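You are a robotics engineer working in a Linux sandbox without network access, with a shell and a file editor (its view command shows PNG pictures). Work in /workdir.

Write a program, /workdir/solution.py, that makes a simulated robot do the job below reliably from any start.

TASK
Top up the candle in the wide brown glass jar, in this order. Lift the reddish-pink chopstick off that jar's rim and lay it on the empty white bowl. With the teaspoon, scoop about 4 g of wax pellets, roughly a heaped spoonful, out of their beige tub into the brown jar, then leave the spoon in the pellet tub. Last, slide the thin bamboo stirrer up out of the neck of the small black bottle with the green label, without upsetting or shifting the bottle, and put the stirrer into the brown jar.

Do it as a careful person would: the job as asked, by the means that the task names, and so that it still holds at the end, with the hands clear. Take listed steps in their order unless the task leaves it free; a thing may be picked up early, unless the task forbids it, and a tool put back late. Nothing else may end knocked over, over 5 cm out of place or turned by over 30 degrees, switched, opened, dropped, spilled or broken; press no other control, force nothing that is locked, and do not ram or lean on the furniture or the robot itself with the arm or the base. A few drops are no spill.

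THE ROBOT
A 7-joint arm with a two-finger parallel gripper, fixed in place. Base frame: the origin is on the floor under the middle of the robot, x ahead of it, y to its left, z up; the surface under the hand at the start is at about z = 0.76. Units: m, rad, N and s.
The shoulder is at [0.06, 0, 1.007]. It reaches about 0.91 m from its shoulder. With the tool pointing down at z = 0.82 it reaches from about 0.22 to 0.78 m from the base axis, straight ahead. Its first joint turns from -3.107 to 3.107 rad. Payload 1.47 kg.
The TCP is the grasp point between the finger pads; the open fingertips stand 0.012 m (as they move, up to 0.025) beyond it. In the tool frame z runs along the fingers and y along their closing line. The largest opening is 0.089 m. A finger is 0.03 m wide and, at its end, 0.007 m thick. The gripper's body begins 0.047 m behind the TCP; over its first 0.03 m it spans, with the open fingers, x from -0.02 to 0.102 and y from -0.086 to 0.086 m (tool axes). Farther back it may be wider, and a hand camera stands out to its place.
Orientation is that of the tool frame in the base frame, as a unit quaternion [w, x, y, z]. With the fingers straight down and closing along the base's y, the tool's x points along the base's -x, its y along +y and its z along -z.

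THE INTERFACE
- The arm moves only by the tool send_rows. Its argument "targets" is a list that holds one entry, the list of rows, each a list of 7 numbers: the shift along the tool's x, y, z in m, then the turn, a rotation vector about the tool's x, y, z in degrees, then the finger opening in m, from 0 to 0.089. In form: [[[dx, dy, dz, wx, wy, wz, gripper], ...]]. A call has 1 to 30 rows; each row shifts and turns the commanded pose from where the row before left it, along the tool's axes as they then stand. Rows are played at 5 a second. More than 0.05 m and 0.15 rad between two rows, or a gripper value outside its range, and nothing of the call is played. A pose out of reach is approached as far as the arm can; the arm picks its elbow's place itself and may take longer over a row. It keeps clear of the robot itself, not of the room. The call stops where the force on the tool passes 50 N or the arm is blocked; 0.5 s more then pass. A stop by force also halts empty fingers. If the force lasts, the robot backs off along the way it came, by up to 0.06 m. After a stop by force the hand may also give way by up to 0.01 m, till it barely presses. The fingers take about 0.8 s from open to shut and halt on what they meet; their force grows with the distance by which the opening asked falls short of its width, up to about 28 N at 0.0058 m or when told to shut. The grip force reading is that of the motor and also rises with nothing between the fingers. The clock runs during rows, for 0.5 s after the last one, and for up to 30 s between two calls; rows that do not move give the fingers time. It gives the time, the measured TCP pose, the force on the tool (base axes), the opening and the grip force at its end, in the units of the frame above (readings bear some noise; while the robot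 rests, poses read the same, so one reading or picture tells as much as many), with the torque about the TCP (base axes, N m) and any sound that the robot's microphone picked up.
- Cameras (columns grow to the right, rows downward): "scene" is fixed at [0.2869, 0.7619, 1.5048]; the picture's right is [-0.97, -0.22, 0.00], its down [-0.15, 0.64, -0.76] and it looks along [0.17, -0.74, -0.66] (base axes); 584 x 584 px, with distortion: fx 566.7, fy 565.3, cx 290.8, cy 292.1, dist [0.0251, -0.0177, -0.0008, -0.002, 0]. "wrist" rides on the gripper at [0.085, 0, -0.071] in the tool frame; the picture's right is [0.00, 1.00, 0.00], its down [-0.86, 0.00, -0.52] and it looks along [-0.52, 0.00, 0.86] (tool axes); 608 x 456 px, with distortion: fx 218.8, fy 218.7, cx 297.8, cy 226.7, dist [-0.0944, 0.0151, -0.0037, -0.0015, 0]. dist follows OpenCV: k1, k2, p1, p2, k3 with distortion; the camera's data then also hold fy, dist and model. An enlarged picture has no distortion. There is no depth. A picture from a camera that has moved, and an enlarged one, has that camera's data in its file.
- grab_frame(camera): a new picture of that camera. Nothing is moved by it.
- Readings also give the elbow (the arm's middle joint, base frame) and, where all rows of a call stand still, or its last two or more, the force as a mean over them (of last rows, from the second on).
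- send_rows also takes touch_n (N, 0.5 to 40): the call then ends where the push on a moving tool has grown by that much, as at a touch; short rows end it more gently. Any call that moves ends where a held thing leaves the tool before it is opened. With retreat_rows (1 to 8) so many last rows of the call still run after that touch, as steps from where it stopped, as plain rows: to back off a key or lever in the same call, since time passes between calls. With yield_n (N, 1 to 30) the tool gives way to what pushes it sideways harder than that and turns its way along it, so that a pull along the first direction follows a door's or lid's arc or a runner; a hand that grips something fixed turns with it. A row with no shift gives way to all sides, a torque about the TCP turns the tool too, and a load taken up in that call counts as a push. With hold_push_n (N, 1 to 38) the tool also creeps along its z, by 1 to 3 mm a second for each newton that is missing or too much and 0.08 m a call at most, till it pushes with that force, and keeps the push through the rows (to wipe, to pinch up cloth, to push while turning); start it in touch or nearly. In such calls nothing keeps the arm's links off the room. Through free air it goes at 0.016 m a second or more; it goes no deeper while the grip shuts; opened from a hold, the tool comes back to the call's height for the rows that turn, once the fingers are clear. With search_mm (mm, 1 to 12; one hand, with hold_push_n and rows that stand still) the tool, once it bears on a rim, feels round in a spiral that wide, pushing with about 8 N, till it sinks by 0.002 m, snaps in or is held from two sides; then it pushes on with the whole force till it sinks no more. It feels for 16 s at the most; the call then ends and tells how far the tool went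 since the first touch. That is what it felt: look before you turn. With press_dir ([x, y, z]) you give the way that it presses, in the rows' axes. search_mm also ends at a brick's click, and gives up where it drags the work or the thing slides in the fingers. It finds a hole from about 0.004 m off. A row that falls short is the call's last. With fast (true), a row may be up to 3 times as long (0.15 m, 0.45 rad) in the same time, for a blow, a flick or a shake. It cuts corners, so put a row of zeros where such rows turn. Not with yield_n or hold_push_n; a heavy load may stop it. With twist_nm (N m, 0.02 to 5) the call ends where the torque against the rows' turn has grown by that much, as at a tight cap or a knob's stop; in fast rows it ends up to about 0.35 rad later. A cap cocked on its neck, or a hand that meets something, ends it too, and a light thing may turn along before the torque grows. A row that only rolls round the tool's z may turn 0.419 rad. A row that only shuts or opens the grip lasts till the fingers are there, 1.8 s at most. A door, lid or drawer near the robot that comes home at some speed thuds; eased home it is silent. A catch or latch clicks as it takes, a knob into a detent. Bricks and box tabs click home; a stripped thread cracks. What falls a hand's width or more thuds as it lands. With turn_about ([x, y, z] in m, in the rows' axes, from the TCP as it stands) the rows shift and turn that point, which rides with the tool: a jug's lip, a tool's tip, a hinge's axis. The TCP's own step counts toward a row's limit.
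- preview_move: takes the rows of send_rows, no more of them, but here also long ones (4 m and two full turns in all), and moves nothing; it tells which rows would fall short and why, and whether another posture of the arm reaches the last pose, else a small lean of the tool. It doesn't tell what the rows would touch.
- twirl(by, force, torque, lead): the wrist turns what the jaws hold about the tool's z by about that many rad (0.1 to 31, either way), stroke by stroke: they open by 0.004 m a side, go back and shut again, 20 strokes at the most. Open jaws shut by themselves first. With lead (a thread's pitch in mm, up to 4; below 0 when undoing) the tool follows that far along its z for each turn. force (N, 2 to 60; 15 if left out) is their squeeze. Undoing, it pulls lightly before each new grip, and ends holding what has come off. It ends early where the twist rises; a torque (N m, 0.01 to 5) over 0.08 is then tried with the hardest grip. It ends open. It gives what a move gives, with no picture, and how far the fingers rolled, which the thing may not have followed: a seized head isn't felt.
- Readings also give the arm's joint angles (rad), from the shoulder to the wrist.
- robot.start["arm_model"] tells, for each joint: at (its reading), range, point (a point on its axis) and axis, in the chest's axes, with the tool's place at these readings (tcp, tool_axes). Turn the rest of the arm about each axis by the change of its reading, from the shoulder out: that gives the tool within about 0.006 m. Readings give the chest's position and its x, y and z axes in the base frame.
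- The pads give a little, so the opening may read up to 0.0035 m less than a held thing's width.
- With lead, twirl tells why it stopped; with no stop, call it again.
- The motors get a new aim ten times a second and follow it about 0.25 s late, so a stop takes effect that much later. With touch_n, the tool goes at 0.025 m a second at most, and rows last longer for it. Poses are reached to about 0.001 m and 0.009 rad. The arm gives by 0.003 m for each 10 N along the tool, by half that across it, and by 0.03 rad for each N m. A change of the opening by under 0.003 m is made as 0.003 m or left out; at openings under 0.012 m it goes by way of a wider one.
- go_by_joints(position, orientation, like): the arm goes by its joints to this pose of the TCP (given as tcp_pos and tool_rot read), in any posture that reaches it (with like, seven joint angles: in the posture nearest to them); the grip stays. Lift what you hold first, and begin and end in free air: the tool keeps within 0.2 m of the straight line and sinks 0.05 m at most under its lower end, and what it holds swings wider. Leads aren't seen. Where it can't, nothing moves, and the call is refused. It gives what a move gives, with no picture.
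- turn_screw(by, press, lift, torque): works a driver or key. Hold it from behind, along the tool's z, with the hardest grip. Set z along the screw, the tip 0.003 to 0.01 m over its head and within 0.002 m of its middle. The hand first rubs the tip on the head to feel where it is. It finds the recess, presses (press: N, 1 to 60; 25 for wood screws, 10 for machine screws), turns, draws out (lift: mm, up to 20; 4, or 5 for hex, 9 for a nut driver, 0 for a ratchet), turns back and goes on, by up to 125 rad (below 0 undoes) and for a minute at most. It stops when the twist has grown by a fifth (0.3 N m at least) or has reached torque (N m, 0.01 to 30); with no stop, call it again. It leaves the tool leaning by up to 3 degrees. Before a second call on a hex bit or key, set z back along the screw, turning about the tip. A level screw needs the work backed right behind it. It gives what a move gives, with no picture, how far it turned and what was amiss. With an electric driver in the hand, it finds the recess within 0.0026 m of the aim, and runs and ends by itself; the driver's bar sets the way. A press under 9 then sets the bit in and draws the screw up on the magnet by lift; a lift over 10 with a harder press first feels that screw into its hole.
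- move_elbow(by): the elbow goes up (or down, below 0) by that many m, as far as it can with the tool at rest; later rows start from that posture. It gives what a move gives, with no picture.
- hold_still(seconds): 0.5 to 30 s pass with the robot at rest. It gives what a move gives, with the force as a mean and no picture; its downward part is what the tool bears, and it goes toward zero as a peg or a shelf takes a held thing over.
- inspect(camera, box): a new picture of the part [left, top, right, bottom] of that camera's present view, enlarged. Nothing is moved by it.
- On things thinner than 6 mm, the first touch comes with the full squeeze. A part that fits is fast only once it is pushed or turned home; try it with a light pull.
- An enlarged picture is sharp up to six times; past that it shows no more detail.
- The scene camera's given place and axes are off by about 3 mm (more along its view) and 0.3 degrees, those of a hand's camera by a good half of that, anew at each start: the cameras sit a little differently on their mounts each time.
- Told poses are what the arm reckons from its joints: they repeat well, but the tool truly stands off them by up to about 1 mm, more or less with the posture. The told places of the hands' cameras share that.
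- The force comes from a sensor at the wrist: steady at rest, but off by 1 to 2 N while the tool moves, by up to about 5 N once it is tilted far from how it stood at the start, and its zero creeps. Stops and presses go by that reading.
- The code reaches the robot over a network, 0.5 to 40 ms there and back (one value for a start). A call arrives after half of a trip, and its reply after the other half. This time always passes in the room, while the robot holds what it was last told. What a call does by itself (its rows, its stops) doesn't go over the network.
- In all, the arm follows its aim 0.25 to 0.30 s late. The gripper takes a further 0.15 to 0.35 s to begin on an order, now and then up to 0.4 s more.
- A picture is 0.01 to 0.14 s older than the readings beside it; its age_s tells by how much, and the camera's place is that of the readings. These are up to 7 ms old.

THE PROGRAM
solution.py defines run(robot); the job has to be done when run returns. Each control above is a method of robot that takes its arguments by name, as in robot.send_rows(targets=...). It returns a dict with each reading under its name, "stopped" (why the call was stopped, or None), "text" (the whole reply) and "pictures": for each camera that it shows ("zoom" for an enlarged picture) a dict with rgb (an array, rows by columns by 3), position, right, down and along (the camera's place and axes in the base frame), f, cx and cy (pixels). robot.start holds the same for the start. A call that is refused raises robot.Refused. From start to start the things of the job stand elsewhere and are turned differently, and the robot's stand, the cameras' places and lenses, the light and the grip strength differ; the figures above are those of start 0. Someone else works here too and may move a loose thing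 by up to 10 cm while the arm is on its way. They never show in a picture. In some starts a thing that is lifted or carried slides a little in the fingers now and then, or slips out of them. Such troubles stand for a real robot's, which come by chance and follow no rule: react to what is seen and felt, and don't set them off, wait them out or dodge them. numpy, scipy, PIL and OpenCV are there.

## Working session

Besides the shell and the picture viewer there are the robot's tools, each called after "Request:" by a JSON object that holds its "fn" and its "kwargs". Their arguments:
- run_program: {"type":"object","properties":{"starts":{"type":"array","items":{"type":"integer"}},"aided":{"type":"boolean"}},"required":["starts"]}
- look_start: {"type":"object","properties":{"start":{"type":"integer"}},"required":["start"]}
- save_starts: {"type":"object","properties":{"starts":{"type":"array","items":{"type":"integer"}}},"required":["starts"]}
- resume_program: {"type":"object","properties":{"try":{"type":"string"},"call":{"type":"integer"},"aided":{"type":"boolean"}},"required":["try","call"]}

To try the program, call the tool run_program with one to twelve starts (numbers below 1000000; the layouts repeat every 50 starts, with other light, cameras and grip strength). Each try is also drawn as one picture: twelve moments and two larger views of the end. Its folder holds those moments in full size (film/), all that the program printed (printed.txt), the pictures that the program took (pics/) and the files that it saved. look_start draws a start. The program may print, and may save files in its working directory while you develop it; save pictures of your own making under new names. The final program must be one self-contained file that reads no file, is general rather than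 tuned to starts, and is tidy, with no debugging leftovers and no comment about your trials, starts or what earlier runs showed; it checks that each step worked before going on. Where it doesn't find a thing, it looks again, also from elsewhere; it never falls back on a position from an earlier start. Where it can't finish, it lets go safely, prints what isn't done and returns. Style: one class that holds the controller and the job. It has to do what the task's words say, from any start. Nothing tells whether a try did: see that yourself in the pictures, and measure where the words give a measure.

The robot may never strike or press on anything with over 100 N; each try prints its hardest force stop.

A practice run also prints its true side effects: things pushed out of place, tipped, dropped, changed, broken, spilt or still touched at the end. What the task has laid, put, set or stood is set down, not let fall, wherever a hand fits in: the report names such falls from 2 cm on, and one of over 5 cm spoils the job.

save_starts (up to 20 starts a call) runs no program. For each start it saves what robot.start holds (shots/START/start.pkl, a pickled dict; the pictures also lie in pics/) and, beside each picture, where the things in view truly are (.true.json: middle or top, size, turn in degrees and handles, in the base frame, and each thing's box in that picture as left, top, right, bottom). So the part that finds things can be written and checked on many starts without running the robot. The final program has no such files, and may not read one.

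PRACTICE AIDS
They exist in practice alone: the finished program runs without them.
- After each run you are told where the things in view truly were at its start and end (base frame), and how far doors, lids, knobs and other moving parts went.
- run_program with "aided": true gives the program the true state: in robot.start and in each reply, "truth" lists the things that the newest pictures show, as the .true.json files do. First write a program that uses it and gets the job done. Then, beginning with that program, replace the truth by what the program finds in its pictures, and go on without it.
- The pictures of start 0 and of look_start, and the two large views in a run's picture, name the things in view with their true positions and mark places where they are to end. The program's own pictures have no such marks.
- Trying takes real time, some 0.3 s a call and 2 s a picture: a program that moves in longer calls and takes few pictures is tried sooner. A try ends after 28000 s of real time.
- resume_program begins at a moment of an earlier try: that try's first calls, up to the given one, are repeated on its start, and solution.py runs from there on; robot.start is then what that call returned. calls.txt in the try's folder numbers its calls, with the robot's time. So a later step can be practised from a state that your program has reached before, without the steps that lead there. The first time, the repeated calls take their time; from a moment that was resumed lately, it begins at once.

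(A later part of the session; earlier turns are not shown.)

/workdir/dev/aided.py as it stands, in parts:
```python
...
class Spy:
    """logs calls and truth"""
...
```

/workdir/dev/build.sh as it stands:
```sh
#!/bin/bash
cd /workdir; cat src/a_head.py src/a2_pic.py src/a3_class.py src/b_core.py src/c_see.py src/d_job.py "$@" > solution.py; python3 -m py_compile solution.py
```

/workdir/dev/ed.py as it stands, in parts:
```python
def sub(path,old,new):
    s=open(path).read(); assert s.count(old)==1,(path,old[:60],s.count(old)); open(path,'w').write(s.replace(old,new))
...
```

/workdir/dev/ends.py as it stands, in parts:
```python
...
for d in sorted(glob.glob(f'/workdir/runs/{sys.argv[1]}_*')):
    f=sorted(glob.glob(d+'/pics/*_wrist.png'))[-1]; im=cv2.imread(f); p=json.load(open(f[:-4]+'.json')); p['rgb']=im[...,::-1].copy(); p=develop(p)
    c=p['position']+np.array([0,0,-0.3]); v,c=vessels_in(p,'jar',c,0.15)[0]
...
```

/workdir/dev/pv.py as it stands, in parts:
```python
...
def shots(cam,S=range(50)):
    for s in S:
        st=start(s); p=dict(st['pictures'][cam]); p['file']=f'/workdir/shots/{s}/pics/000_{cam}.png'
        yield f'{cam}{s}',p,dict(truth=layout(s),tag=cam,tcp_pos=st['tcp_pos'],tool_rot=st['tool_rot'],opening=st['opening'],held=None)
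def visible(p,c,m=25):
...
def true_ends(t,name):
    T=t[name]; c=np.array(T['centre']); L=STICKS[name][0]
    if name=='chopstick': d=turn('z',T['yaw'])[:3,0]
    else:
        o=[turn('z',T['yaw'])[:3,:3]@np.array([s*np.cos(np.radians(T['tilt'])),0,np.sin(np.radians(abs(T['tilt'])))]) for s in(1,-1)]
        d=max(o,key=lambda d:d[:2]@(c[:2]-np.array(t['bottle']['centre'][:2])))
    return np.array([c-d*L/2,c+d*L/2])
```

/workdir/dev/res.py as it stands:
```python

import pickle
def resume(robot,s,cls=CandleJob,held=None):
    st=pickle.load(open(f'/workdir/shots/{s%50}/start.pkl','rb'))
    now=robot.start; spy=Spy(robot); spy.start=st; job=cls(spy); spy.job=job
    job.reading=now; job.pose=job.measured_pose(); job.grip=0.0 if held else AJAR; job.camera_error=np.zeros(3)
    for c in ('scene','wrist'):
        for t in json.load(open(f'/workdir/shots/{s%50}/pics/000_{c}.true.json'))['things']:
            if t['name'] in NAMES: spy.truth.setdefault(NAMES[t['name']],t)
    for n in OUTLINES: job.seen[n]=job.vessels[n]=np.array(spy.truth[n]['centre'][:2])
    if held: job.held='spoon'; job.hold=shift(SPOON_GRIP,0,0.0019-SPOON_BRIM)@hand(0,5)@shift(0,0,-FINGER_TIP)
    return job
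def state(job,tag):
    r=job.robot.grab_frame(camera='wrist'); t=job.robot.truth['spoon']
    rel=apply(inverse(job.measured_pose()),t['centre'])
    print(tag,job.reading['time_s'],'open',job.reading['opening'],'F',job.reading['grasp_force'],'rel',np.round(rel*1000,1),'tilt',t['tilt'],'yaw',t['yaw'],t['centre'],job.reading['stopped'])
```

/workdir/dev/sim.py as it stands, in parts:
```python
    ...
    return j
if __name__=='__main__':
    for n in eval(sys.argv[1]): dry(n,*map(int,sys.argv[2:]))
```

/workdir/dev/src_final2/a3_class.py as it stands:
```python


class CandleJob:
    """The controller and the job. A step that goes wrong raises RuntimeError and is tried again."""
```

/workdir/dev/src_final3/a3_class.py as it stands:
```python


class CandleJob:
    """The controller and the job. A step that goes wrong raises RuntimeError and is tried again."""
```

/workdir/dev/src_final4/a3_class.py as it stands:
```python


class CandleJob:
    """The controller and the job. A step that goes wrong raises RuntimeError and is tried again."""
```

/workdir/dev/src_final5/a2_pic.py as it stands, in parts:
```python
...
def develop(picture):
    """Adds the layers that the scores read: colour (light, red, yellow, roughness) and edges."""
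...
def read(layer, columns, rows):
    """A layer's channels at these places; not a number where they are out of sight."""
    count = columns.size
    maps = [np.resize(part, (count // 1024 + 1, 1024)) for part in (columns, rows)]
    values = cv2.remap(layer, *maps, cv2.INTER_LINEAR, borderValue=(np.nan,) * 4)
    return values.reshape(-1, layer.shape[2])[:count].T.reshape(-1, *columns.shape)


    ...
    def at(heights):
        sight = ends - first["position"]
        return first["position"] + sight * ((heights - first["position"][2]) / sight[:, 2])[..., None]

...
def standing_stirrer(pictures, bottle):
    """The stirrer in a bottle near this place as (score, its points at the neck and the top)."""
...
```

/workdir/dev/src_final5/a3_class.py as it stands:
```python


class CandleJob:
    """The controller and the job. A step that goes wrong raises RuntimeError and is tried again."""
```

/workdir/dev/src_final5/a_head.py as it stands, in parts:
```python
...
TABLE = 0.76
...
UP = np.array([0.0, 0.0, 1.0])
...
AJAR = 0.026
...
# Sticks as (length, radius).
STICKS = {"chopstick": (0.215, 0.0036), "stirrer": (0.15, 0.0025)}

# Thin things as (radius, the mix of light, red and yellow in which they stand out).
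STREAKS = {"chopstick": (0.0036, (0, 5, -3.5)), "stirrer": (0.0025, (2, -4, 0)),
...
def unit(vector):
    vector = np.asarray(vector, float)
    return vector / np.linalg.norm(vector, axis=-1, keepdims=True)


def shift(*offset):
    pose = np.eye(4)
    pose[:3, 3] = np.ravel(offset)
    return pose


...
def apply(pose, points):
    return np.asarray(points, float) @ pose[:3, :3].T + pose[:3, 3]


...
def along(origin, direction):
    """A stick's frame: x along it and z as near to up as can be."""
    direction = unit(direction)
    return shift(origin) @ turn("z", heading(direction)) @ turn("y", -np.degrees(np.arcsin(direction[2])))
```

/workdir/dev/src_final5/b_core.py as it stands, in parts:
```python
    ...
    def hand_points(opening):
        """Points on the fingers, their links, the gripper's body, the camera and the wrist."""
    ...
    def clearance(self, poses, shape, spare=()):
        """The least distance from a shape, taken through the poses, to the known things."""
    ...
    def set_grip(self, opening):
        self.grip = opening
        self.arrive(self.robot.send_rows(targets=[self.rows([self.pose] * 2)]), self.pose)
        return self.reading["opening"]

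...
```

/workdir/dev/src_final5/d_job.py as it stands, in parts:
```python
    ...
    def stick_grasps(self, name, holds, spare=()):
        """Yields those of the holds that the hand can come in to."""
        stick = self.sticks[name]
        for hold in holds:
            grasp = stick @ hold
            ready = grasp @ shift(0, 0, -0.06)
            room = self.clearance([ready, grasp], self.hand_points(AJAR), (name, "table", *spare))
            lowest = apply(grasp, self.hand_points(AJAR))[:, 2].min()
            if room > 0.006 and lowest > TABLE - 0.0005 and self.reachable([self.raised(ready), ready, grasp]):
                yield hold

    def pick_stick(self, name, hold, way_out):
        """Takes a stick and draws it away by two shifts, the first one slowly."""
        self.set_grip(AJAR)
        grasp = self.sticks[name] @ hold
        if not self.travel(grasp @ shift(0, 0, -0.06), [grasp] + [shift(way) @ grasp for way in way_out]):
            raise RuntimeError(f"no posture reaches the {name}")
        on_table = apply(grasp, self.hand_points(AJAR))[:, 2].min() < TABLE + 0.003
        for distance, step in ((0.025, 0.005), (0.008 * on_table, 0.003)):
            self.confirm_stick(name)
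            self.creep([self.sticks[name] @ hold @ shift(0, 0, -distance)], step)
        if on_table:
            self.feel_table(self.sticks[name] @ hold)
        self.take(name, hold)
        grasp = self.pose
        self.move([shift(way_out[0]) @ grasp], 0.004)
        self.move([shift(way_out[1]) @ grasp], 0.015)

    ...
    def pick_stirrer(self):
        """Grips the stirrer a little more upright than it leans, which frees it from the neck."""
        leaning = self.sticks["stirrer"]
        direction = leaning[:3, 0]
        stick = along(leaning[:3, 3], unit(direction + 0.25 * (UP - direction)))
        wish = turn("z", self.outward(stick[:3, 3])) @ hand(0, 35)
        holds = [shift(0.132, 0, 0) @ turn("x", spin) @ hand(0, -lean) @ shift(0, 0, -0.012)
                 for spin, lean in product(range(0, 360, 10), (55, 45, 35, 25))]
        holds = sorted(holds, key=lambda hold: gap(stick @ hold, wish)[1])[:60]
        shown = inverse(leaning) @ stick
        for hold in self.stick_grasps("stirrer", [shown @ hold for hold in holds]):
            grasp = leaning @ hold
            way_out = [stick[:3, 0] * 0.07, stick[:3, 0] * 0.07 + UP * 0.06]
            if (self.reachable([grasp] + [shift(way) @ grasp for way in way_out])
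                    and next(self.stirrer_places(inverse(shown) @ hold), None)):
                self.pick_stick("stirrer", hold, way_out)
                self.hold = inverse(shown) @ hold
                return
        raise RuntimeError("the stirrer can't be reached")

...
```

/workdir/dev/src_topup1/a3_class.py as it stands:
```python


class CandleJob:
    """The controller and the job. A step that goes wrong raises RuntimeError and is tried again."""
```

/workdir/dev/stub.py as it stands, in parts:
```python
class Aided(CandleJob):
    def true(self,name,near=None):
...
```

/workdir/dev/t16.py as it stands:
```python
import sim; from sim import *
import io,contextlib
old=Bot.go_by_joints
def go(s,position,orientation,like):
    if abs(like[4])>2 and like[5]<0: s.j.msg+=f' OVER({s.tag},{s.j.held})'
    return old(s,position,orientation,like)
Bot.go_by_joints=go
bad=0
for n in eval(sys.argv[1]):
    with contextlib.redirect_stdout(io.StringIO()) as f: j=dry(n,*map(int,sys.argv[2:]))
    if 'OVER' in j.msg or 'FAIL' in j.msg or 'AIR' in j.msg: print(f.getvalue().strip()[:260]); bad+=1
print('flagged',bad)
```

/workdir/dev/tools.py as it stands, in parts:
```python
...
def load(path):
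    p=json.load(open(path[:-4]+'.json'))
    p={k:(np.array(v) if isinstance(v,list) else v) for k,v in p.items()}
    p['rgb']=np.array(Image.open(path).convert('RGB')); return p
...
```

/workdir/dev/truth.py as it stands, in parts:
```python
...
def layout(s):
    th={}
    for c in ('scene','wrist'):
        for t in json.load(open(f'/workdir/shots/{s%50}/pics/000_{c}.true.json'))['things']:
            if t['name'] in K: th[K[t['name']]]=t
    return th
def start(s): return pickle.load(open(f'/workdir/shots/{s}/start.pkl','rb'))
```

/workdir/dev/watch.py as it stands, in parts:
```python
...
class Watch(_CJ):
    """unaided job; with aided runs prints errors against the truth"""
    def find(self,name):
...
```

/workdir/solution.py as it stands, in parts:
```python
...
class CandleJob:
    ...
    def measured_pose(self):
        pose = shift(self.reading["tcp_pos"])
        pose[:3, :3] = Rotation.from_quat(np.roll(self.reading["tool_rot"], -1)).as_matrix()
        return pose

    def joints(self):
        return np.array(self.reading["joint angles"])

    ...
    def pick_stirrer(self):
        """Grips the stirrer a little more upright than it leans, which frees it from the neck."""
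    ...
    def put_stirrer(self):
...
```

View /workdir/dev/m1.png

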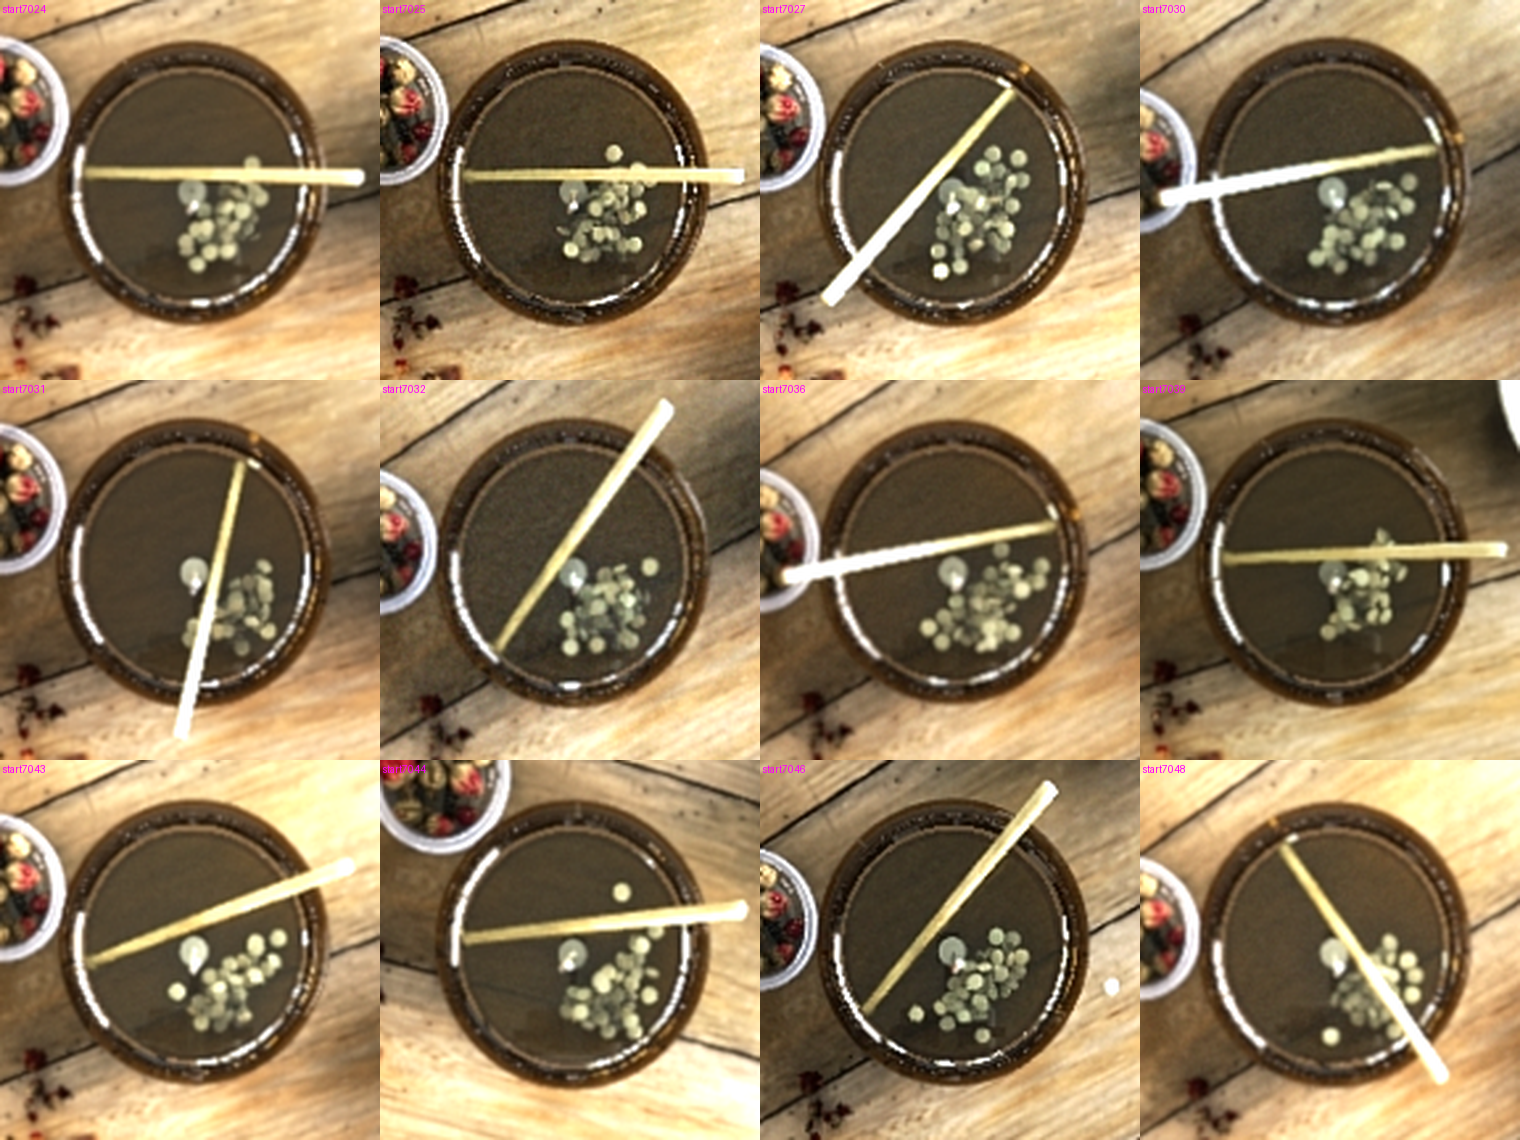

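View /workdir/dev/m2.png

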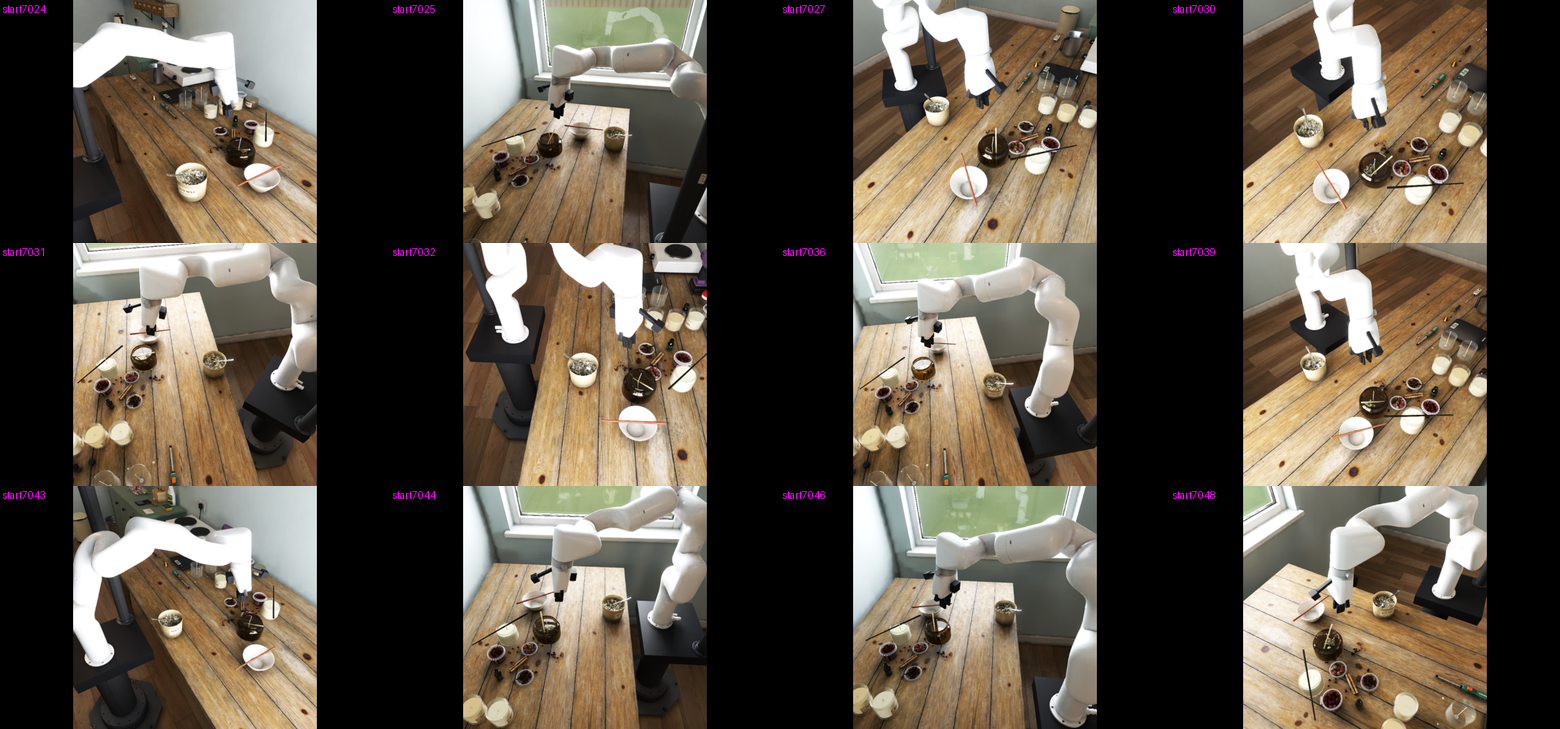

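```bash
cd /workdir/dev; grep -n "def standing_stirrer" -A32 ../src/a2_pic.py; sed -n 30,40p pv.py; python3 - <<'EOF'
import json
for t in json.load(open('/workdir/shots/36/pics/000_scene.true.json'))['things']:
    if t['name'] in('bamboo stirrer','oil bottle'): print(t)
print(json.load(open('/workdir/runs/043_start7036/pics/142_wrist.json')))
EOF
```

```text
311:def standing_stirrer(pictures, bottle):
312-    """The stirrer in a bottle near this place as (score, its points at the neck and the top)."""
313-    def ends(guesses):
314-        return np.insert(guesses.reshape(-1, 2, 2), 2, TABLE + np.array([0.062, 0.149]), axis=2)
315-
316-    def score(guesses):
317-        return np.mean([ridge(picture, "stirrer", ends(guesses), 20) for picture in pictures], axis=0)
318-
319-    def sharper(guesses):
320-        points, total = np.linspace(*np.moveaxis(ends(guesses), 1, 0), 40, axis=1), score(guesses)
321-        for picture, radius in product(pictures, np.array([1, -1]) * STICKS["stirrer"][1]):
322-            side = unit(np.cross(points[:, -1:] - points[:, :1], points - picture["position"]))
323-            total += match(picture, points + radius * side) / len(pictures)
324-        return total
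325-
326-    offsets = lattice(*[np.arange(-0.012, 0.013, 0.003)] * 2, *[np.arange(-0.021, 0.022, 0.003)] * 2)
327-    offsets[:, 2:] += offsets[:, :2]
328-    guess = peaks(sharper, best(score, np.tile(bottle[:2], 2) + offsets, 200), (0.001,) * 4)[0][1][None]
329-    return score(guess)[0], ends(guess)[0]
330-
331-
332-def leans_on_rim(picture, vessel, centre):
333-    """From -1 to 1: whether the thing that belongs in a vessel leans out over its rim."""
334-    (radius, height), (name, stretch) = OUTLINES[vessel][-1], LEANERS[vessel]
335-    piece = np.outer(stretch, (0.8, 0, 0.6)) + UP * (height + 0.003)
336-    rim = centre + circle(radius, 0, 360)[:, :2]
337-    places = np.vstack([np.c_[rim, np.arange(360) + askew] for askew in range(-40, 41, 4)])
338-    return ridge(picture, name, placed(piece, places), 20).max()
        d=max(o,key=lambda d:d[:2]@(c[:2]-np.array(t['bottle']['centre'][:2])))
    return np.array([c-d*L/2,c+d*L/2])
{'name': 'bamboo stirrer', 'centre': [0.762, -0.086, 0.838], 'size': [0.15, 0.005, 0.005], 'yaw': 78.0, 'tilt': 79, 'foot_top_z': [0.764, 0.912], 'box': [113, 432, 136, 511]}
{'name': 'oil bottle', 'centre': [0.763, -0.08, 0.79], 'size': [0.026, 0.026, 0.06], 'yaw': -102.0, 'tilt': 0, 'foot_top_z': [0.76, 0.82], 'box': [123, 500, 152, 551]}
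{'position': [0.4103, -0.2736, 1.1085], 'right': [-0.1568, -0.9877, -0.0016], 'down': [-0.9287, 0.148, -0.3402], 'along': [0.3363, -0.0518, -0.9403], 'f': 218.8, 'cx': 297.8, 'cy': 226.7, 'fy': 218.7, 'dist': [-0.0944, 0.0151, -0.0037, -0.0015, 0], 'model': 'radial', 'age_s': 0.037}
```

```bash
cd /workdir/dev; export OMP_NUM_THREADS=1; cat > t18.py <<'EOF'
# replay of the stirrer's measurement on unaided runs: errors (mm) along / across the lean, at foot, neck and grip
from pv import *
import glob,json,pickle,os
def load(f):
    p=json.load(open(f[:-4]+'.json')); p['rgb']=cv2.imread(f)[...,::-1].copy(); return p
def tool_of(p,st):
    w=st['pictures']['wrist']; ax=lambda q:np.array([q['right'],q['down'],q['along']]).T
    R0=Rotation.from_quat(np.roll(st['tool_rot'],-1)).as_matrix(); R=ax(p)@np.linalg.inv(ax(w))@R0
    P=np.eye(4); P[:3,:3]=Rotation.from_matrix(R).as_matrix(); P[:3,3]=np.array(p['position'])-R@R0.T@(np.array(w['position'])-st['tcp_pos']); return P
def case(d):
    n=int(d[-4:]); st=dict(start(n%50)); L=layout(n%50)
    w=load(d+'/pics/000_wrist.png'); w0=start(n%50)['pictures']['wrist']
    if np.linalg.norm(np.subtract(w['position'],w0['position']))>0.01: return None
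    st['pictures']={'wrist':w,'scene':load(d+'/pics/000_scene.png')}
    j=CandleJob(type('R',(),{'start':st})()); b=np.array(L['bottle']['centre'][:2]); pics=[]
    for f in sorted(glob.glob(d+'/pics/*_wrist.png'))[-10:]:
        p=json.load(open(f[:-4]+'.json'))
        if abs(np.linalg.norm(np.r_[b,TABLE+.08]-p['position'])-0.3)<0.03 and np.linalg.norm(b-p['position'][:2])>0.17:
            q=develop(load(f)); P=tool_of(p,st); q['position']=q['position']+P[:3,:3]@j.camera_error; pics.append(q)
    return pics[-3:],b,true_ends(L,'stirrer'),j.camera_error
if __name__=='__main__':
  for d in sorted(sum((glob.glob(f'/workdir/runs/{r}_*') for r in sys.argv[1:]),[])):
    c=case(d)
    if c is None or len(c[0])<3: print(d[-4:],'skip'); continue
    pics,b,e,ce=c; v,(neck,top)=standing_stirrer(pics,b); t=unit(e[1]-e[0]); m=unit(top-neck)
    a=unit(t*(1,1,0)); x=np.cross(UP,a); at=lambda o,dr,z:o+dr*(z-o[2])/dr[2]
    err=[np.round(1000*np.array([a,x])@(at(neck,m,z)-at(e[0],t,z)),1) for z in (.764,.82,.894)]
    print(d[-4:],f'v{v:.2f} lean {np.degrees(np.arccos(m[2])):.1f} foot',*err[0],'| neck',*err[1],'| grip',*err[2],'cam',np.round(ce*1000,1),flush=True)
EOF
(python3 t18.py 043 036 > /tmp/a.txt & python3 t18.py 042 037 > /tmp/b.txt; wait); cat /tmp/a.txt /tmp/b.txt | cut -c1-100
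```

```text
4001 skip
4004 skip
4005 skip
4009 skip
4010 skip
4011 skip
4013 skip
4014 skip
4020 skip
4021 skip
4028 skip
4033 skip
7024 skip
7025 skip
7027 skip
7030 skip
7031 skip
7032 skip
7036 skip
7039 skip
7043 skip
7044 skip
7046 skip
7048 skip
5016 skip
5018 skip
5022 skip
5023 skip
5026 skip
5029 skip
5034 skip
5035 skip
5037 skip
5038 skip
5042 skip
5045 skip
6000 skip
6002 skip
6003 skip
6006 skip
6007 skip
6008 skip
6012 skip
6015 skip
6017 skip
6019 skip
6022 skip
6040 skip
```

```bash
cd /workdir/dev; export OMP_NUM_THREADS=1; python3 - <<'EOF'
from pv import *
import glob,json
d='/workdir/runs/043_start7036'; b=np.array(layout(36)['bottle']['centre'][:2])
print(json.load(open(d+'/pics/000_wrist.json'))['position'],start(36)['pictures']['wrist']['position'],start(36)['tcp_pos'],start(36)['tool_rot'])
for f in sorted(glob.glob(d+'/pics/*_wrist.png'))[-10:]:
    p=json.load(open(f[:-4]+'.json')); print(f[-13:],p['position'],np.linalg.norm(np.r_[b,TABLE+.08]-p['position']).round(3))
print(type(layout(36)['bottle']['centre']),b)
EOF
```

```text
[0.1427, -0.3072, 1.2039] [ 0.2797 -0.3867  1.1837] [0.3654, -0.3866, 1.1132] [0.001, 0.0, 1.0, -0.001]
139_wrist.png [0.6098, -0.3059, 1.1192] 0.39
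142_wrist.png [0.4103, -0.2736, 1.1085] 0.484
144_wrist.png [0.6106, 0.0641, 1.1088] 0.341
146_wrist.png [0.5479, -0.0589, 1.1091] 0.345
149_wrist.png [0.578, -0.1932, 1.109] 0.346
154_wrist.png [0.7413, -0.1107, 1.0585] 0.222
156_wrist.png [0.7628, -0.1096, 1.0296] 0.192
165_wrist.png [0.6917, -0.2914, 1.1147] 0.354
175_wrist.png [0.6084, -0.3054, 1.12] 0.391
177_wrist.png [0.6081, -0.3053, 1.0896] 0.37
<class 'list'> [ 0.763 -0.08 ]
```

```bash
cd /workdir/dev; export OMP_NUM_THREADS=1; python3 - <<'EOF'
s=open('t18.py').read()
s=s.replace("    if np.linalg.norm(np.subtract(w['position'],w0['position']))>0.01: return None\n","    P=tool_of(w,start(n%50)); st['tcp_pos']=P[:3,3]; st['tool_rot']=np.roll(Rotation.from_matrix(P[:3,:3]).as_quat(),1)\n")
s=s.replace("""if abs(np.linalg.norm(np.r_[b,TABLE+.08]-p['position'])-0.3)<0.03 and np.linalg.norm(b-p['position'][:2])>0.17:""","""v=np.r_[b,TABLE+.08]-p['position']
        if np.linalg.norm(v)<0.375 and np.linalg.norm(v[:2])>0.17 and unit(v)@p['along']>0.85:""")
open('t18.py','w').write(s)
EOF
(python3 t18.py 043 036 > /tmp/a.txt & python3 t18.py 042 037 > /tmp/b.txt; wait); cat /tmp/a.txt /tmp/b.txt | cut -c1-100
```

```text
4001 v0.81 lean 11.1 foot 1.6 0.4 | neck 1.8 0.4 | grip 1.9 0.3 cam [ 0.   0.1 -1.2]
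4004 v0.85 lean 11.2 foot -3.0 3.1 | neck -2.8 2.6 | grip -2.6 1.9 cam [-0.8  0.6  1.9]
4005 v0.80 lean 10.6 foot 1.5 -0.5 | neck 1.2 -0.4 | grip 0.7 -0.3 cam [ 1.6 -0.2 -0.8]
4009 v0.78 lean 11.3 foot 4.0 -0.1 | neck 4.3 -0.7 | grip 4.7 -1.6 cam [-1.1  0.4  0.5]
4010 v0.84 lean 11.5 foot -1.5 0.4 | neck -0.9 -0.3 | grip -0.2 -1.2 cam [0.4 0.4 1.3]
4011 v0.80 lean 10.9 foot 0.3 1.4 | neck 0.2 0.9 | grip 0.1 0.3 cam [-0.3 -1.6  1.6]
4013 v0.80 lean 11.4 foot 0.0 1.9 | neck 0.3 1.0 | grip 0.8 -0.2 cam [-0.2 -0.6  3.6]
4014 v0.78 lean 11.2 foot 1.9 0.8 | neck 2.0 0.3 | grip 2.2 -0.4 cam [-1.7  1.6 -0.5]
4020 v0.87 lean 11.3 foot -0.3 -0.7 | neck 0.1 -0.6 | grip 0.5 -0.4 cam [-0.2 -0.7 -0.2]
4021 v0.80 lean 10.9 foot 1.0 -0.7 | neck 0.9 -0.5 | grip 0.8 -0.2 cam [0.3 0.2 0.5]
4028 v0.80 lean 11.6 foot 0.9 2.2 | neck 1.5 1.7 | grip 2.2 1.0 cam [-1.9  0.6  1.1]
4033 v0.78 lean 11.4 foot 0.5 2.6 | neck 0.8 1.3 | grip 1.2 -0.3 cam [ 0.3  0.4 -0.7]
7024 v0.77 lean 10.4 foot 2.3 -0.2 | neck 1.7 0.2 | grip 0.9 0.7 cam [-0.7 -1.6 -1.1]
7025 v0.80 lean 11.0 foot 2.0 0.9 | neck 2.0 0.4 | grip 2.0 -0.2 cam [-0.3  0.1  0.8]
7027 v0.84 lean 11.3 foot 1.4 1.6 | neck 1.8 1.2 | grip 2.2 0.6 cam [0.1 0.3 1.2]
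7030 v0.84 lean 11.3 foot -1.5 1.0 | neck -1.2 0.0 | grip -0.9 -1.3 cam [-2.3 -0.8  2.4]
7031 v0.73 lean 11.2 foot 1.2 0.2 | neck 1.5 0.0 | grip 1.8 -0.2 cam [-0.2  1.3  2. ]
7032 v0.83 lean 11.3 foot -0.7 0.9 | neck -0.4 0.3 | grip -0.1 -0.5 cam [-1.5 -1.5  1.9]
7036 v0.75 lean 11.4 foot -0.6 -0.1 | neck -0.2 -0.8 | grip 0.3 -1.8 cam [ 0.6  0.2 -2.7]
7039 v0.76 lean 10.8 foot 1.8 -1.2 | neck 1.6 -0.7 | grip 1.3 -0.1 cam [-3.7 -1.   1.7]
7043 v0.77 lean 11.5 foot 2.8 2.3 | neck 3.2 0.8 | grip 3.7 -1.1 cam [ 0.4 -0.1 -0.8]
7044 v0.59 lean 11.3 foot 0.8 0.2 | neck 1.1 -0.2 | grip 1.5 -0.6 cam [-0.5 -0.6  0.7]
7046 v0.76 lean 11.5 foot -2.2 -1.5 | neck -1.6 -1.9 | grip -0.9 -2.4 cam [ 0.8 -1.1  0.2]
7048 v0.85 lean 10.9 foot 1.7 2.4 | neck 1.6 1.6 | grip 1.5 0.6 cam [ 0.9 -0.1  0.6]
5016 v0.86 lean 11.4 foot -0.5 0.9 | neck -0.0 0.4 | grip 0.5 -0.4 cam [ 0.3 -0.8 -0.1]
5018 v0.80 lean 11.2 foot 2.9 1.1 | neck 3.1 0.8 | grip 3.3 0.3 cam [-1.1  1.9  1.2]
5022 v0.81 lean 10.9 foot 0.9 -0.1 | neck 0.8 0.0 | grip 0.7 0.2 cam [ 1.7  2.2 -1.1]
5023 v0.82 lean 11.1 foot 1.2 0.7 | neck 1.3 0.5 | grip 1.5 0.2 cam [-1.   2.2  1.9]
5026 v0.83 lean 11.1 foot 1.3 -0.9 | neck 1.4 -1.0 | grip 1.5 -1.2 cam [ 0.9 -1.  -0.7]
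5029 v0.80 lean 11.0 foot 1.8 0.6 | neck 1.8 -0.3 | grip 1.8 -1.4 cam [ 0.1 -1.3  1.4]
5034 v0.86 lean 11.2 foot 1.5 0.9 | neck 1.6 0.3 | grip 1.9 -0.4 cam [ 0.4  0.3 -1.7]
5035 v0.78 lean 10.5 foot 2.2 0.0 | neck 1.7 0.6 | grip 1.1 1.3 cam [-0.4 -0.4  0.1]
5037 v0.78 lean 11.1 foot 0.3 2.7 | neck 0.3 1.4 | grip 0.3 -0.5 cam [-2.8  0.   3.5]
5038 v0.74 lean 11.2 foot 0.4 1.4 | neck 0.6 1.1 | grip 0.8 0.8 cam [-0.8  0.3 -0.4]
5042 v0.85 lean 11.3 foot -0.7 0.5 | neck -0.4 0.2 | grip 0.0 -0.3 cam [ 3.5 -0.2 -2.7]
5045 v0.78 lean 11.4 foot 0.3 0.1 | neck 0.7 -0.4 | grip 1.3 -1.0 cam [2.1 1.4 1.6]
6000 v0.63 lean 11.3 foot -0.0 1.4 | neck 0.3 0.7 | grip 0.6 -0.2 cam [ 0.6  1.7 -2.6]
6002 v0.83 lean 11.1 foot 1.6 0.1 | neck 1.7 -0.2 | grip 1.9 -0.4 cam [ 0.1 -0.7  1.9]
6003 v0.82 lean 10.8 foot 1.0 0.3 | neck 0.8 0.5 | grip 0.6 0.8 cam [ 2.   0.7 -1.6]
6006 v0.76 lean 11.3 foot -0.0 0.3 | neck 0.3 0.2 | grip 0.6 -0.1 cam [-0.1  0.8 -0.2]
6007 v0.85 lean 11.3 foot -0.2 1.0 | neck 0.1 0.3 | grip 0.5 -0.7 cam [ 0.6  1.  -2.5]
6008 v0.90 lean 11.1 foot 2.1 2.1 | neck 2.1 1.6 | grip 2.2 1.0 cam [-0.9 -0.5  3.9]
6012 v0.81 lean 11.4 foot -1.0 0.4 | neck -0.7 -0.1 | grip -0.2 -0.9 cam [-2.8  0.3  1.9]
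6015 v0.79 lean 11.3 foot 1.0 0.3 | neck 1.3 -0.5 | grip 1.7 -1.5 cam [ 2.   1.6 -1.2]
6017 v0.83 lean 10.9 foot -0.7 0.5 | neck -0.8 0.0 | grip -0.9 -0.6 cam [ 0.2 -0.6 -1.7]
6019 v0.82 lean 11.5 foot -0.1 3.2 | neck 0.3 1.9 | grip 0.8 0.2 cam [2.6 0.9 0.2]
6022 v0.80 lean 11.1 foot 1.1 -0.2 | neck 1.1 -0.3 | grip 1.2 -0.4 cam [-1.7  0.2  2.2]
6040 v0.77 lean 11.5 foot -0.4 2.6 | neck 0.1 1.6 | grip 0.7 0.2 cam [0.6 0.7 1.9]
```

```bash
cd /workdir
cat > dev/x16.py <<'EOF'
class Probe(Watch):
    def show(self,tag):
        self.robot.grab_frame(camera='wrist'); b,s=self.robot.truth['bottle'],self.robot.truth['stirrer']
        if not hasattr(self,'b0'): self.b0=np.array(b['centre']); self.y0=b['yaw']
        print(f"  {tag}: bottle {np.round((b['centre']-self.b0)*1000)} yaw {b['yaw']-self.y0} tilt {b['tilt']} | stirrer {np.round((s['centre']-self.b0)*1000)} tilt {s['tilt']} yaw {s['yaw']} | tcp err {np.round((self.measured_pose()-self.pose)[:3,3]*2000,1)}")
    def take(self,name,hold):
        self.show('open'); Watch.take(self,name,hold); self.show('shut'); self.pulls=2
        print('  joints',self.joints(),'y',np.round(self.pose[:3,1],2),'z',np.round(self.pose[:3,2],2))
    def move(self,*a,**k):
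        r=Watch.move(self,*a,**k)
        if getattr(self,'pulls',0): self.pulls-=1; self.show('pull')
        return r
def run(robot):
    spy=Spy(robot); job=Probe(spy); spy.job=job
    job.find('jar'); job.pile=np.zeros((1,2)); job.seen['stirrer']=job.vessels['jar']; job.find('stirrer'); job.pick_stirrer(); job.put_stirrer()
EOF
dev/build.sh dev/aided.py dev/watch.py dev/x16.py
```

```text
(no output)
```

Request:
{"fn": "run_program", "kwargs": {"starts": [7036,7046], "aided": true}}

```text
start 7036: the program ran to its end; ended at 57 s after 36 calls; force stops 0; side effects: none; picture: runs/044_start7036/film.png
truly, at the start (base frame, m): rosewood chopstick middle [0.602, -0.284, 0.843], turned 77.0 degrees; weighing bowl middle [0.527, -0.492, 0.788], turned 115.0 degrees; teaspoon middle [0.484, 0.047, 0.767], turned -164.0 degrees; wax pellet tub middle [0.261, -0.111, 0.804], turned 177.0 degrees; amber candle jar middle [0.609, -0.307, 0.817], turned -90.0 degrees; bamboo stirrer middle [0.762, -0.086, 0.838], turned 78.0 degrees; oil bottle middle [0.763, -0.08, 0.79], turned -102.0 degrees
truly, at the end (base frame, m): rosewood chopstick middle [0.606, -0.285, 0.843], turned 66.0 degrees; weighing bowl middle [0.527, -0.492, 0.788], turned 115.0 degrees; teaspoon middle [0.484, 0.047, 0.767], turned -164.0 degrees; wax pellet tub middle [0.261, -0.111, 0.804], turned 177.0 degrees; amber candle jar middle [0.609, -0.307, 0.817], turned -90.0 degrees; bamboo stirrer middle [0.595, -0.296, 0.813], turned -114.0 degrees; oil bottle middle [0.763, -0.079, 0.79], turned -102.0 degrees; rose petal middle [0.587, -0.202, 0.763], turned -57.0 degrees; rose petal middle [0.564, -0.209, 0.763], turned -119.0 degrees; rose petal middle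 [0.571, -0.195, 0.763], turned -80.0 degrees; rose petal middle [0.562, -0.201, 0.763], turned 11.0 degrees; rose bud middle [0.651, -0.226, 0.765], turned -79.0 degrees; rose bud middle [0.656, -0.215, 0.766], turned 105.0 degrees; rose petal middle [0.565, -0.187, 0.762], turned -54.0 degrees; rose bud middle [0.66, -0.238, 0.765], turned -78.0 degrees; rose petal middle [0.557, -0.186, 0.762], turned -170.0 degrees
  open: bottle [0. 0. 0.] yaw 0.0 tilt 0 | stirrer [-1. -6. 48.] tilt 79 yaw 78.0 | tcp err [0.  0.4 0.4]
  shut: bottle [0. 1. 0.] yaw 0.0 tilt 0 | stirrer [-1. -1. 49.] tilt 82 yaw 74.0 | tcp err [ 0.  -0.   0.1]
  joints [-0.183  0.517  0.072  1.785  0.473  0.229 -0.428] y [-0.09 -0.99 -0.14] z [ 0.6   0.06 -0.8 ]
  pull: bottle [0. 1. 0.] yaw 0.0 tilt 0 | stirrer [ -4. -11. 118.] tilt 82 yaw 75.0 | tcp err [-0.8 -0.3  0.3]
  pull: bottle [0. 1. 0.] yaw 0.0 tilt 0 | stirrer [ -4. -10. 177.] tilt 82 yaw 75.0 | tcp err [-0.8 -0.1 -0.6]

start 7046: the program ran to its end; ended at 58 s after 37 calls; force stops 0; side effects: none; picture: runs/044_start7046/film.png
truly, at the start (base frame, m): rosewood chopstick middle [0.602, -0.284, 0.843], turned 77.0 degrees; weighing bowl middle [0.686, -0.475, 0.788], turned 117.0 degrees; teaspoon middle [0.307, -0.172, 0.767], turned 20.0 degrees; wax pellet tub middle [0.284, -0.464, 0.804], turned 23.0 degrees; amber candle jar middle [0.609, -0.307, 0.817], turned -90.0 degrees; bamboo stirrer middle [0.762, -0.086, 0.838], turned 78.0 degrees; oil bottle middle [0.763, -0.08, 0.79], turned -102.0 degrees; rose petal middle [0.529, -0.196, 0.763], turned 8.0 degrees; rose petal middle [0.544, -0.182, 0.763], turned 6.0 degrees; rose petal middle [0.562, -0.201, 0.763], turned 11.0 degrees; rose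 petal middle [0.571, -0.195, 0.763], turned -80.0 degrees; rose petal middle [0.587, -0.202, 0.763], turned -57.0 degrees
truly, at the end (base frame, m): rosewood chopstick middle [0.595, -0.282, 0.843], turned 72.0 degrees; weighing bowl middle [0.686, -0.475, 0.788], turned 117.0 degrees; teaspoon middle [0.307, -0.172, 0.767], turned 20.0 degrees; wax pellet tub middle [0.284, -0.464, 0.804], turned 23.0 degrees; amber candle jar middle [0.609, -0.307, 0.817], turned -90.0 degrees; bamboo stirrer middle [0.61, -0.327, 0.821], turned -1.0 degrees; oil bottle middle [0.763, -0.078, 0.79], turned -102.0 degrees; rose petal middle [0.564, -0.209, 0.763], turned -119.0 degrees; rose petal middle [0.529, -0.196, 0.763], turned 8.0 degrees; rose petal middle [0.562, -0.201, 0.763], turned 11.0 degrees; rose petal middle [0.571, -0.195, 0.763], turned -80.0 degrees; rose petal middle [0.587, -0.202, 0.763], turned -57.0 degrees; rose petal middle [0.544, -0.182, 0.763], turned 6.0 degrees; rose petal middle [0.557, -0.186, 0.762], turned -170.0 degrees; rose bud middle [0.651, -0.226, 0.765], turned -79.0 degrees; rose bud middle [0.66, -0.238, 0.765], turned -78.0 degrees
  open: bottle [0. 0. 0.] yaw 0.0 tilt 0 | stirrer [-1. -6. 48.] tilt 79 yaw 78.0 | tcp err [-0.2  0.7 -0. ]
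  shut: bottle [0. 1. 0.] yaw 0.0 tilt 0 | stirrer [-1. -1. 49.] tilt 82 yaw 75.0 | tcp err [-0.2  0.3 -0. ]
  joints [-0.194  0.517  0.082  1.785  0.497  0.237 -0.468] y [-0.07 -0.99 -0.14] z [ 0.6   0.07 -0.8 ]
  pull: bottle [0. 2. 0.] yaw 0.0 tilt 0 | stirrer [ -3. -11. 118.] tilt 82 yaw 75.0 | tcp err [-0.1 -0.4  0.4]
  pull: bottle [0. 2. 0.] yaw 0.0 tilt 0 | stirrer [ -4. -11. 177.] tilt 82 yaw 75.0 | tcp err [-0.7  0.1 -0.8]
```

```bash
cd /workdir; cat > dev/x17.py <<'EOF'
def run(robot):
    job=resume(robot,36,Watch); b0=np.array([0.763,-0.080,0.79])
    def show(tag):
        job.robot.grab_frame(camera='wrist'); b,s=job.robot.truth['bottle'],job.robot.truth['stirrer']
        print(f"  {tag}: bottle {np.round((b['centre']-b0)*1000)} yaw {b['yaw']} tilt {b['tilt']} | stirrer {np.round((s['centre']-b0)*1000)} tilt {s['tilt']} yaw {s['yaw']} tcp {job.reading['tcp_pos']} open {job.reading['opening']}")
    print(job.joints(),np.round(job.pose[:3,:3].T,3)); show('open'); job.set_grip(0.0); show('shut')
    d=unit(np.array([-0.03,-0.145,0.99])); g=job.pose
    for h in (0.02,0.045,0.07): job.move([shift(d*h)@g],0.004); show(f'pull {h}')
EOF
dev/build.sh dev/aided.py dev/watch.py dev/res.py dev/x17.py
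```

```text
(no output)
```

Request:
{"fn": "resume_program", "kwargs": {"try": "043_start7036", "call": 131, "aided": true}}

```text
start 7036: the program ran to its end; ended at 215 s after 9 calls; force stops 0; side effects: stirrer is still touched; picture: runs/045_start7036/film.png
truly, at the start (base frame, m): rosewood chopstick middle [0.602, -0.284, 0.843], turned 77.0 degrees; weighing bowl middle [0.527, -0.492, 0.788], turned 115.0 degrees; teaspoon middle [0.484, 0.047, 0.767], turned -164.0 degrees; wax pellet tub middle [0.261, -0.111, 0.804], turned 177.0 degrees; amber candle jar middle [0.609, -0.307, 0.817], turned -90.0 degrees; bamboo stirrer middle [0.762, -0.086, 0.838], turned 78.0 degrees; oil bottle middle [0.763, -0.08, 0.79], turned -102.0 degrees
truly, at the end (base frame, m): rosewood chopstick middle [0.516, -0.488, 0.82], turned 165.0 degrees; weighing bowl middle [0.527, -0.492, 0.788], turned 115.0 degrees; teaspoon middle [0.237, -0.099, 0.839], turned -28.0 degrees; wax pellet tub middle [0.261, -0.111, 0.804], turned 177.0 degrees; amber candle jar middle [0.609, -0.307, 0.817], turned -90.0 degrees; bamboo stirrer middle [0.76, -0.09, 0.909], turned 78.0 degrees; oil bottle middle [0.763, -0.075, 0.79], turned -100.0 degrees; petal tub middle [0.796, -0.172, 0.787], turned -90.0 degrees; rose petal middle [0.734, -0.15, 0.763], turned 23.0 degrees; star anise middle [0.68, -0.082, 0.77], turned -93.0 degrees; cinnamon stick middle [0.703, -0.144, 0.765], turned -127.0 degrees; star anise middle [0.673, -0.105, 0.769], turned -75.0 degrees; rose petal middle [0.701, -0.064, 0.763], turned -26.0 degrees; dark chopstick middle [0.791, -0.262, 0.851], turned 45.0 degrees; star anise middle [0.668, -0.091, 0.768], turned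 -98.0 degrees; star anise middle [0.665, -0.105, 0.764], turned -103.0 degrees
truly, parts that move: lighter key slides from 0 (shut) to 4 (open) mm: -0 at the start, -0 to -0 on the way, -0 at the end
[-0.201  0.515  0.091  1.794  0.461  0.22  -0.401] [[ 0.791 -0.173  0.587]
 [-0.103 -0.983 -0.152]
 [ 0.603  0.06  -0.795]]
  open: bottle [0. 0. 0.] yaw -102.0 tilt 0 | stirrer [-1. -6. 48.] tilt 79 yaw 78.0 tcp [0.7525, -0.0892, 0.9041] open 0.026
   [2] MOVED bottle [0.763, -0.08, 0.79] -102.0 -> [0.763, -0.075, 0.79] -100.0 tilt 0 tcp [0.7525, -0.0893, 0.9042]
  shut: bottle [0. 5. 0.] yaw -100.0 tilt 0 | stirrer [-1.  0. 49.] tilt 81 yaw 78.0 tcp [0.7525, -0.0893, 0.9042] open 0.0044
   [4] MOVED stirrer [0.762, -0.08, 0.839] 78.0 -> [0.761, -0.084, 0.859] 78.0 tilt 81 tcp [0.7518, -0.0928, 0.9246]
  pull 0.02: bottle [0. 5. 0.] yaw -100.0 tilt 1 | stirrer [-2. -4. 69.] tilt 81 yaw 78.0 tcp [0.7518, -0.0928, 0.9246] open 0.0044
   [6] MOVED stirrer [0.761, -0.084, 0.859] 78.0 -> [0.761, -0.086, 0.883] 78.0 tilt 81 tcp [0.7511, -0.0953, 0.9489]
  pull 0.045: bottle [0. 5. 0.] yaw -100.0 tilt 1 | stirrer [-2. -6. 93.] tilt 81 yaw 78.0 tcp [0.7511, -0.0953, 0.9489] open 0.0044
   [8] MOVED stirrer [0.761, -0.086, 0.883] 78.0 -> [0.76, -0.09, 0.909] 78.0 tilt 81 tcp [0.7501, -0.0986, 0.974]
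  pull 0.07: bottle [0. 5. 0.] yaw -100.0 tilt 1 | stirrer [ -3. -10. 119.] tilt 81 yaw 78.0 tcp [0.7501, -0.0986, 0.974] open 0.0044
```

```bash
cd /workdir
python3 - <<'EOF'
exec(open('dev/ed.py').read())
sub(H,'''STICKS = {"chopstick": (0.215, 0.0036), "stirrer": (0.15, 0.0025)}
''','''STICKS = {"chopstick": (0.215, 0.0036), "stirrer": (0.15, 0.0025)}
STICK_OPENING = {"chopstick": AJAR, "stirrer": 0.036}
''')
sub(D,'''        stick = self.sticks[name]
        for hold in holds:
''','''        stick, shape = self.sticks[name], self.hand_points(STICK_OPENING[name])
        for hold in holds:
''')
sub(D,'''self.clearance([ready, grasp], self.hand_points(AJAR), (name, "table", *spare))
            lowest = apply(grasp, self.hand_points(AJAR))[:, 2].min()
''','''self.clearance([ready, grasp], shape, (name, "table", *spare))
            lowest = apply(grasp, shape)[:, 2].min()
''')
sub(D,'''        self.set_grip(AJAR)
        grasp = self.sticks[name] @ hold
''','''        self.set_grip(STICK_OPENING[name])
        grasp = self.sticks[name] @ hold
''')
sub(D,'''on_table = apply(grasp, self.hand_points(AJAR))''','''on_table = apply(grasp, self.hand_points(self.grip))''')
sub(D,'''        """Grips the stirrer a little more upright than it leans, which frees it from the neck."""
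        leaning = self.sticks["stirrer"]
        direction = leaning[:3, 0]
        stick = along(leaning[:3, 3], unit(direction + 0.25 * (UP - direction)))
''','''        """Grips the stirrer more upright than it leans, which frees it from the bottle's neck and wall."""
        leaning = self.sticks["stirrer"]
        slant = leaning[:3, 0] * (1, 1, 0)
        stick = along(leaning[:3, 3] + 0.018 * slant, leaning[:3, 0] - 0.55 * slant)
''')
s=open('dev/x16.py').read().replace("; job.put_stirrer()","").replace("        print('  joints',self.joints(),'y',np.round(self.pose[:3,1],2),'z',np.round(self.pose[:3,2],2))\n","").replace("self.pulls=2","self.pulls=1").replace(" | tcp err {np.round((self.measured_pose()-self.pose)[:3,3]*2000,1)}","")
open('dev/x16.py','w').write(s)
EOF
grep -n "spare=()" src/d_job.py; grep -n "stick_grasps(" src/d_job.py
cd dev; export OMP_NUM_THREADS=1; (python3 t16.py 'range(25)' > /tmp/a2.txt &  python3 t16.py 'range(25,50)' > /tmp/b2.txt; wait); grep -c -E "FAIL|OVER|st:AIR" /tmp/a2.txt /tmp/b2.txt; tail -qn1 /tmp/a2.txt /tmp/b2.txt; cd ..; dev/build.sh dev/aided.py dev/watch.py dev/x16.py
```

```text
4:    def stick_grasps(self, name, holds, spare=()):
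4:    def stick_grasps(self, name, holds, spare=()):
63:        for hold in self.stick_grasps("chopstick", holds):
327:        for hold in self.stick_grasps("stirrer", [shown @ hold for hold in holds]):
344:            for hold in self.stick_grasps("stirrer", holds):
/tmp/a2.txt:1
/tmp/b2.txt:1
flagged 6
flagged 10
```

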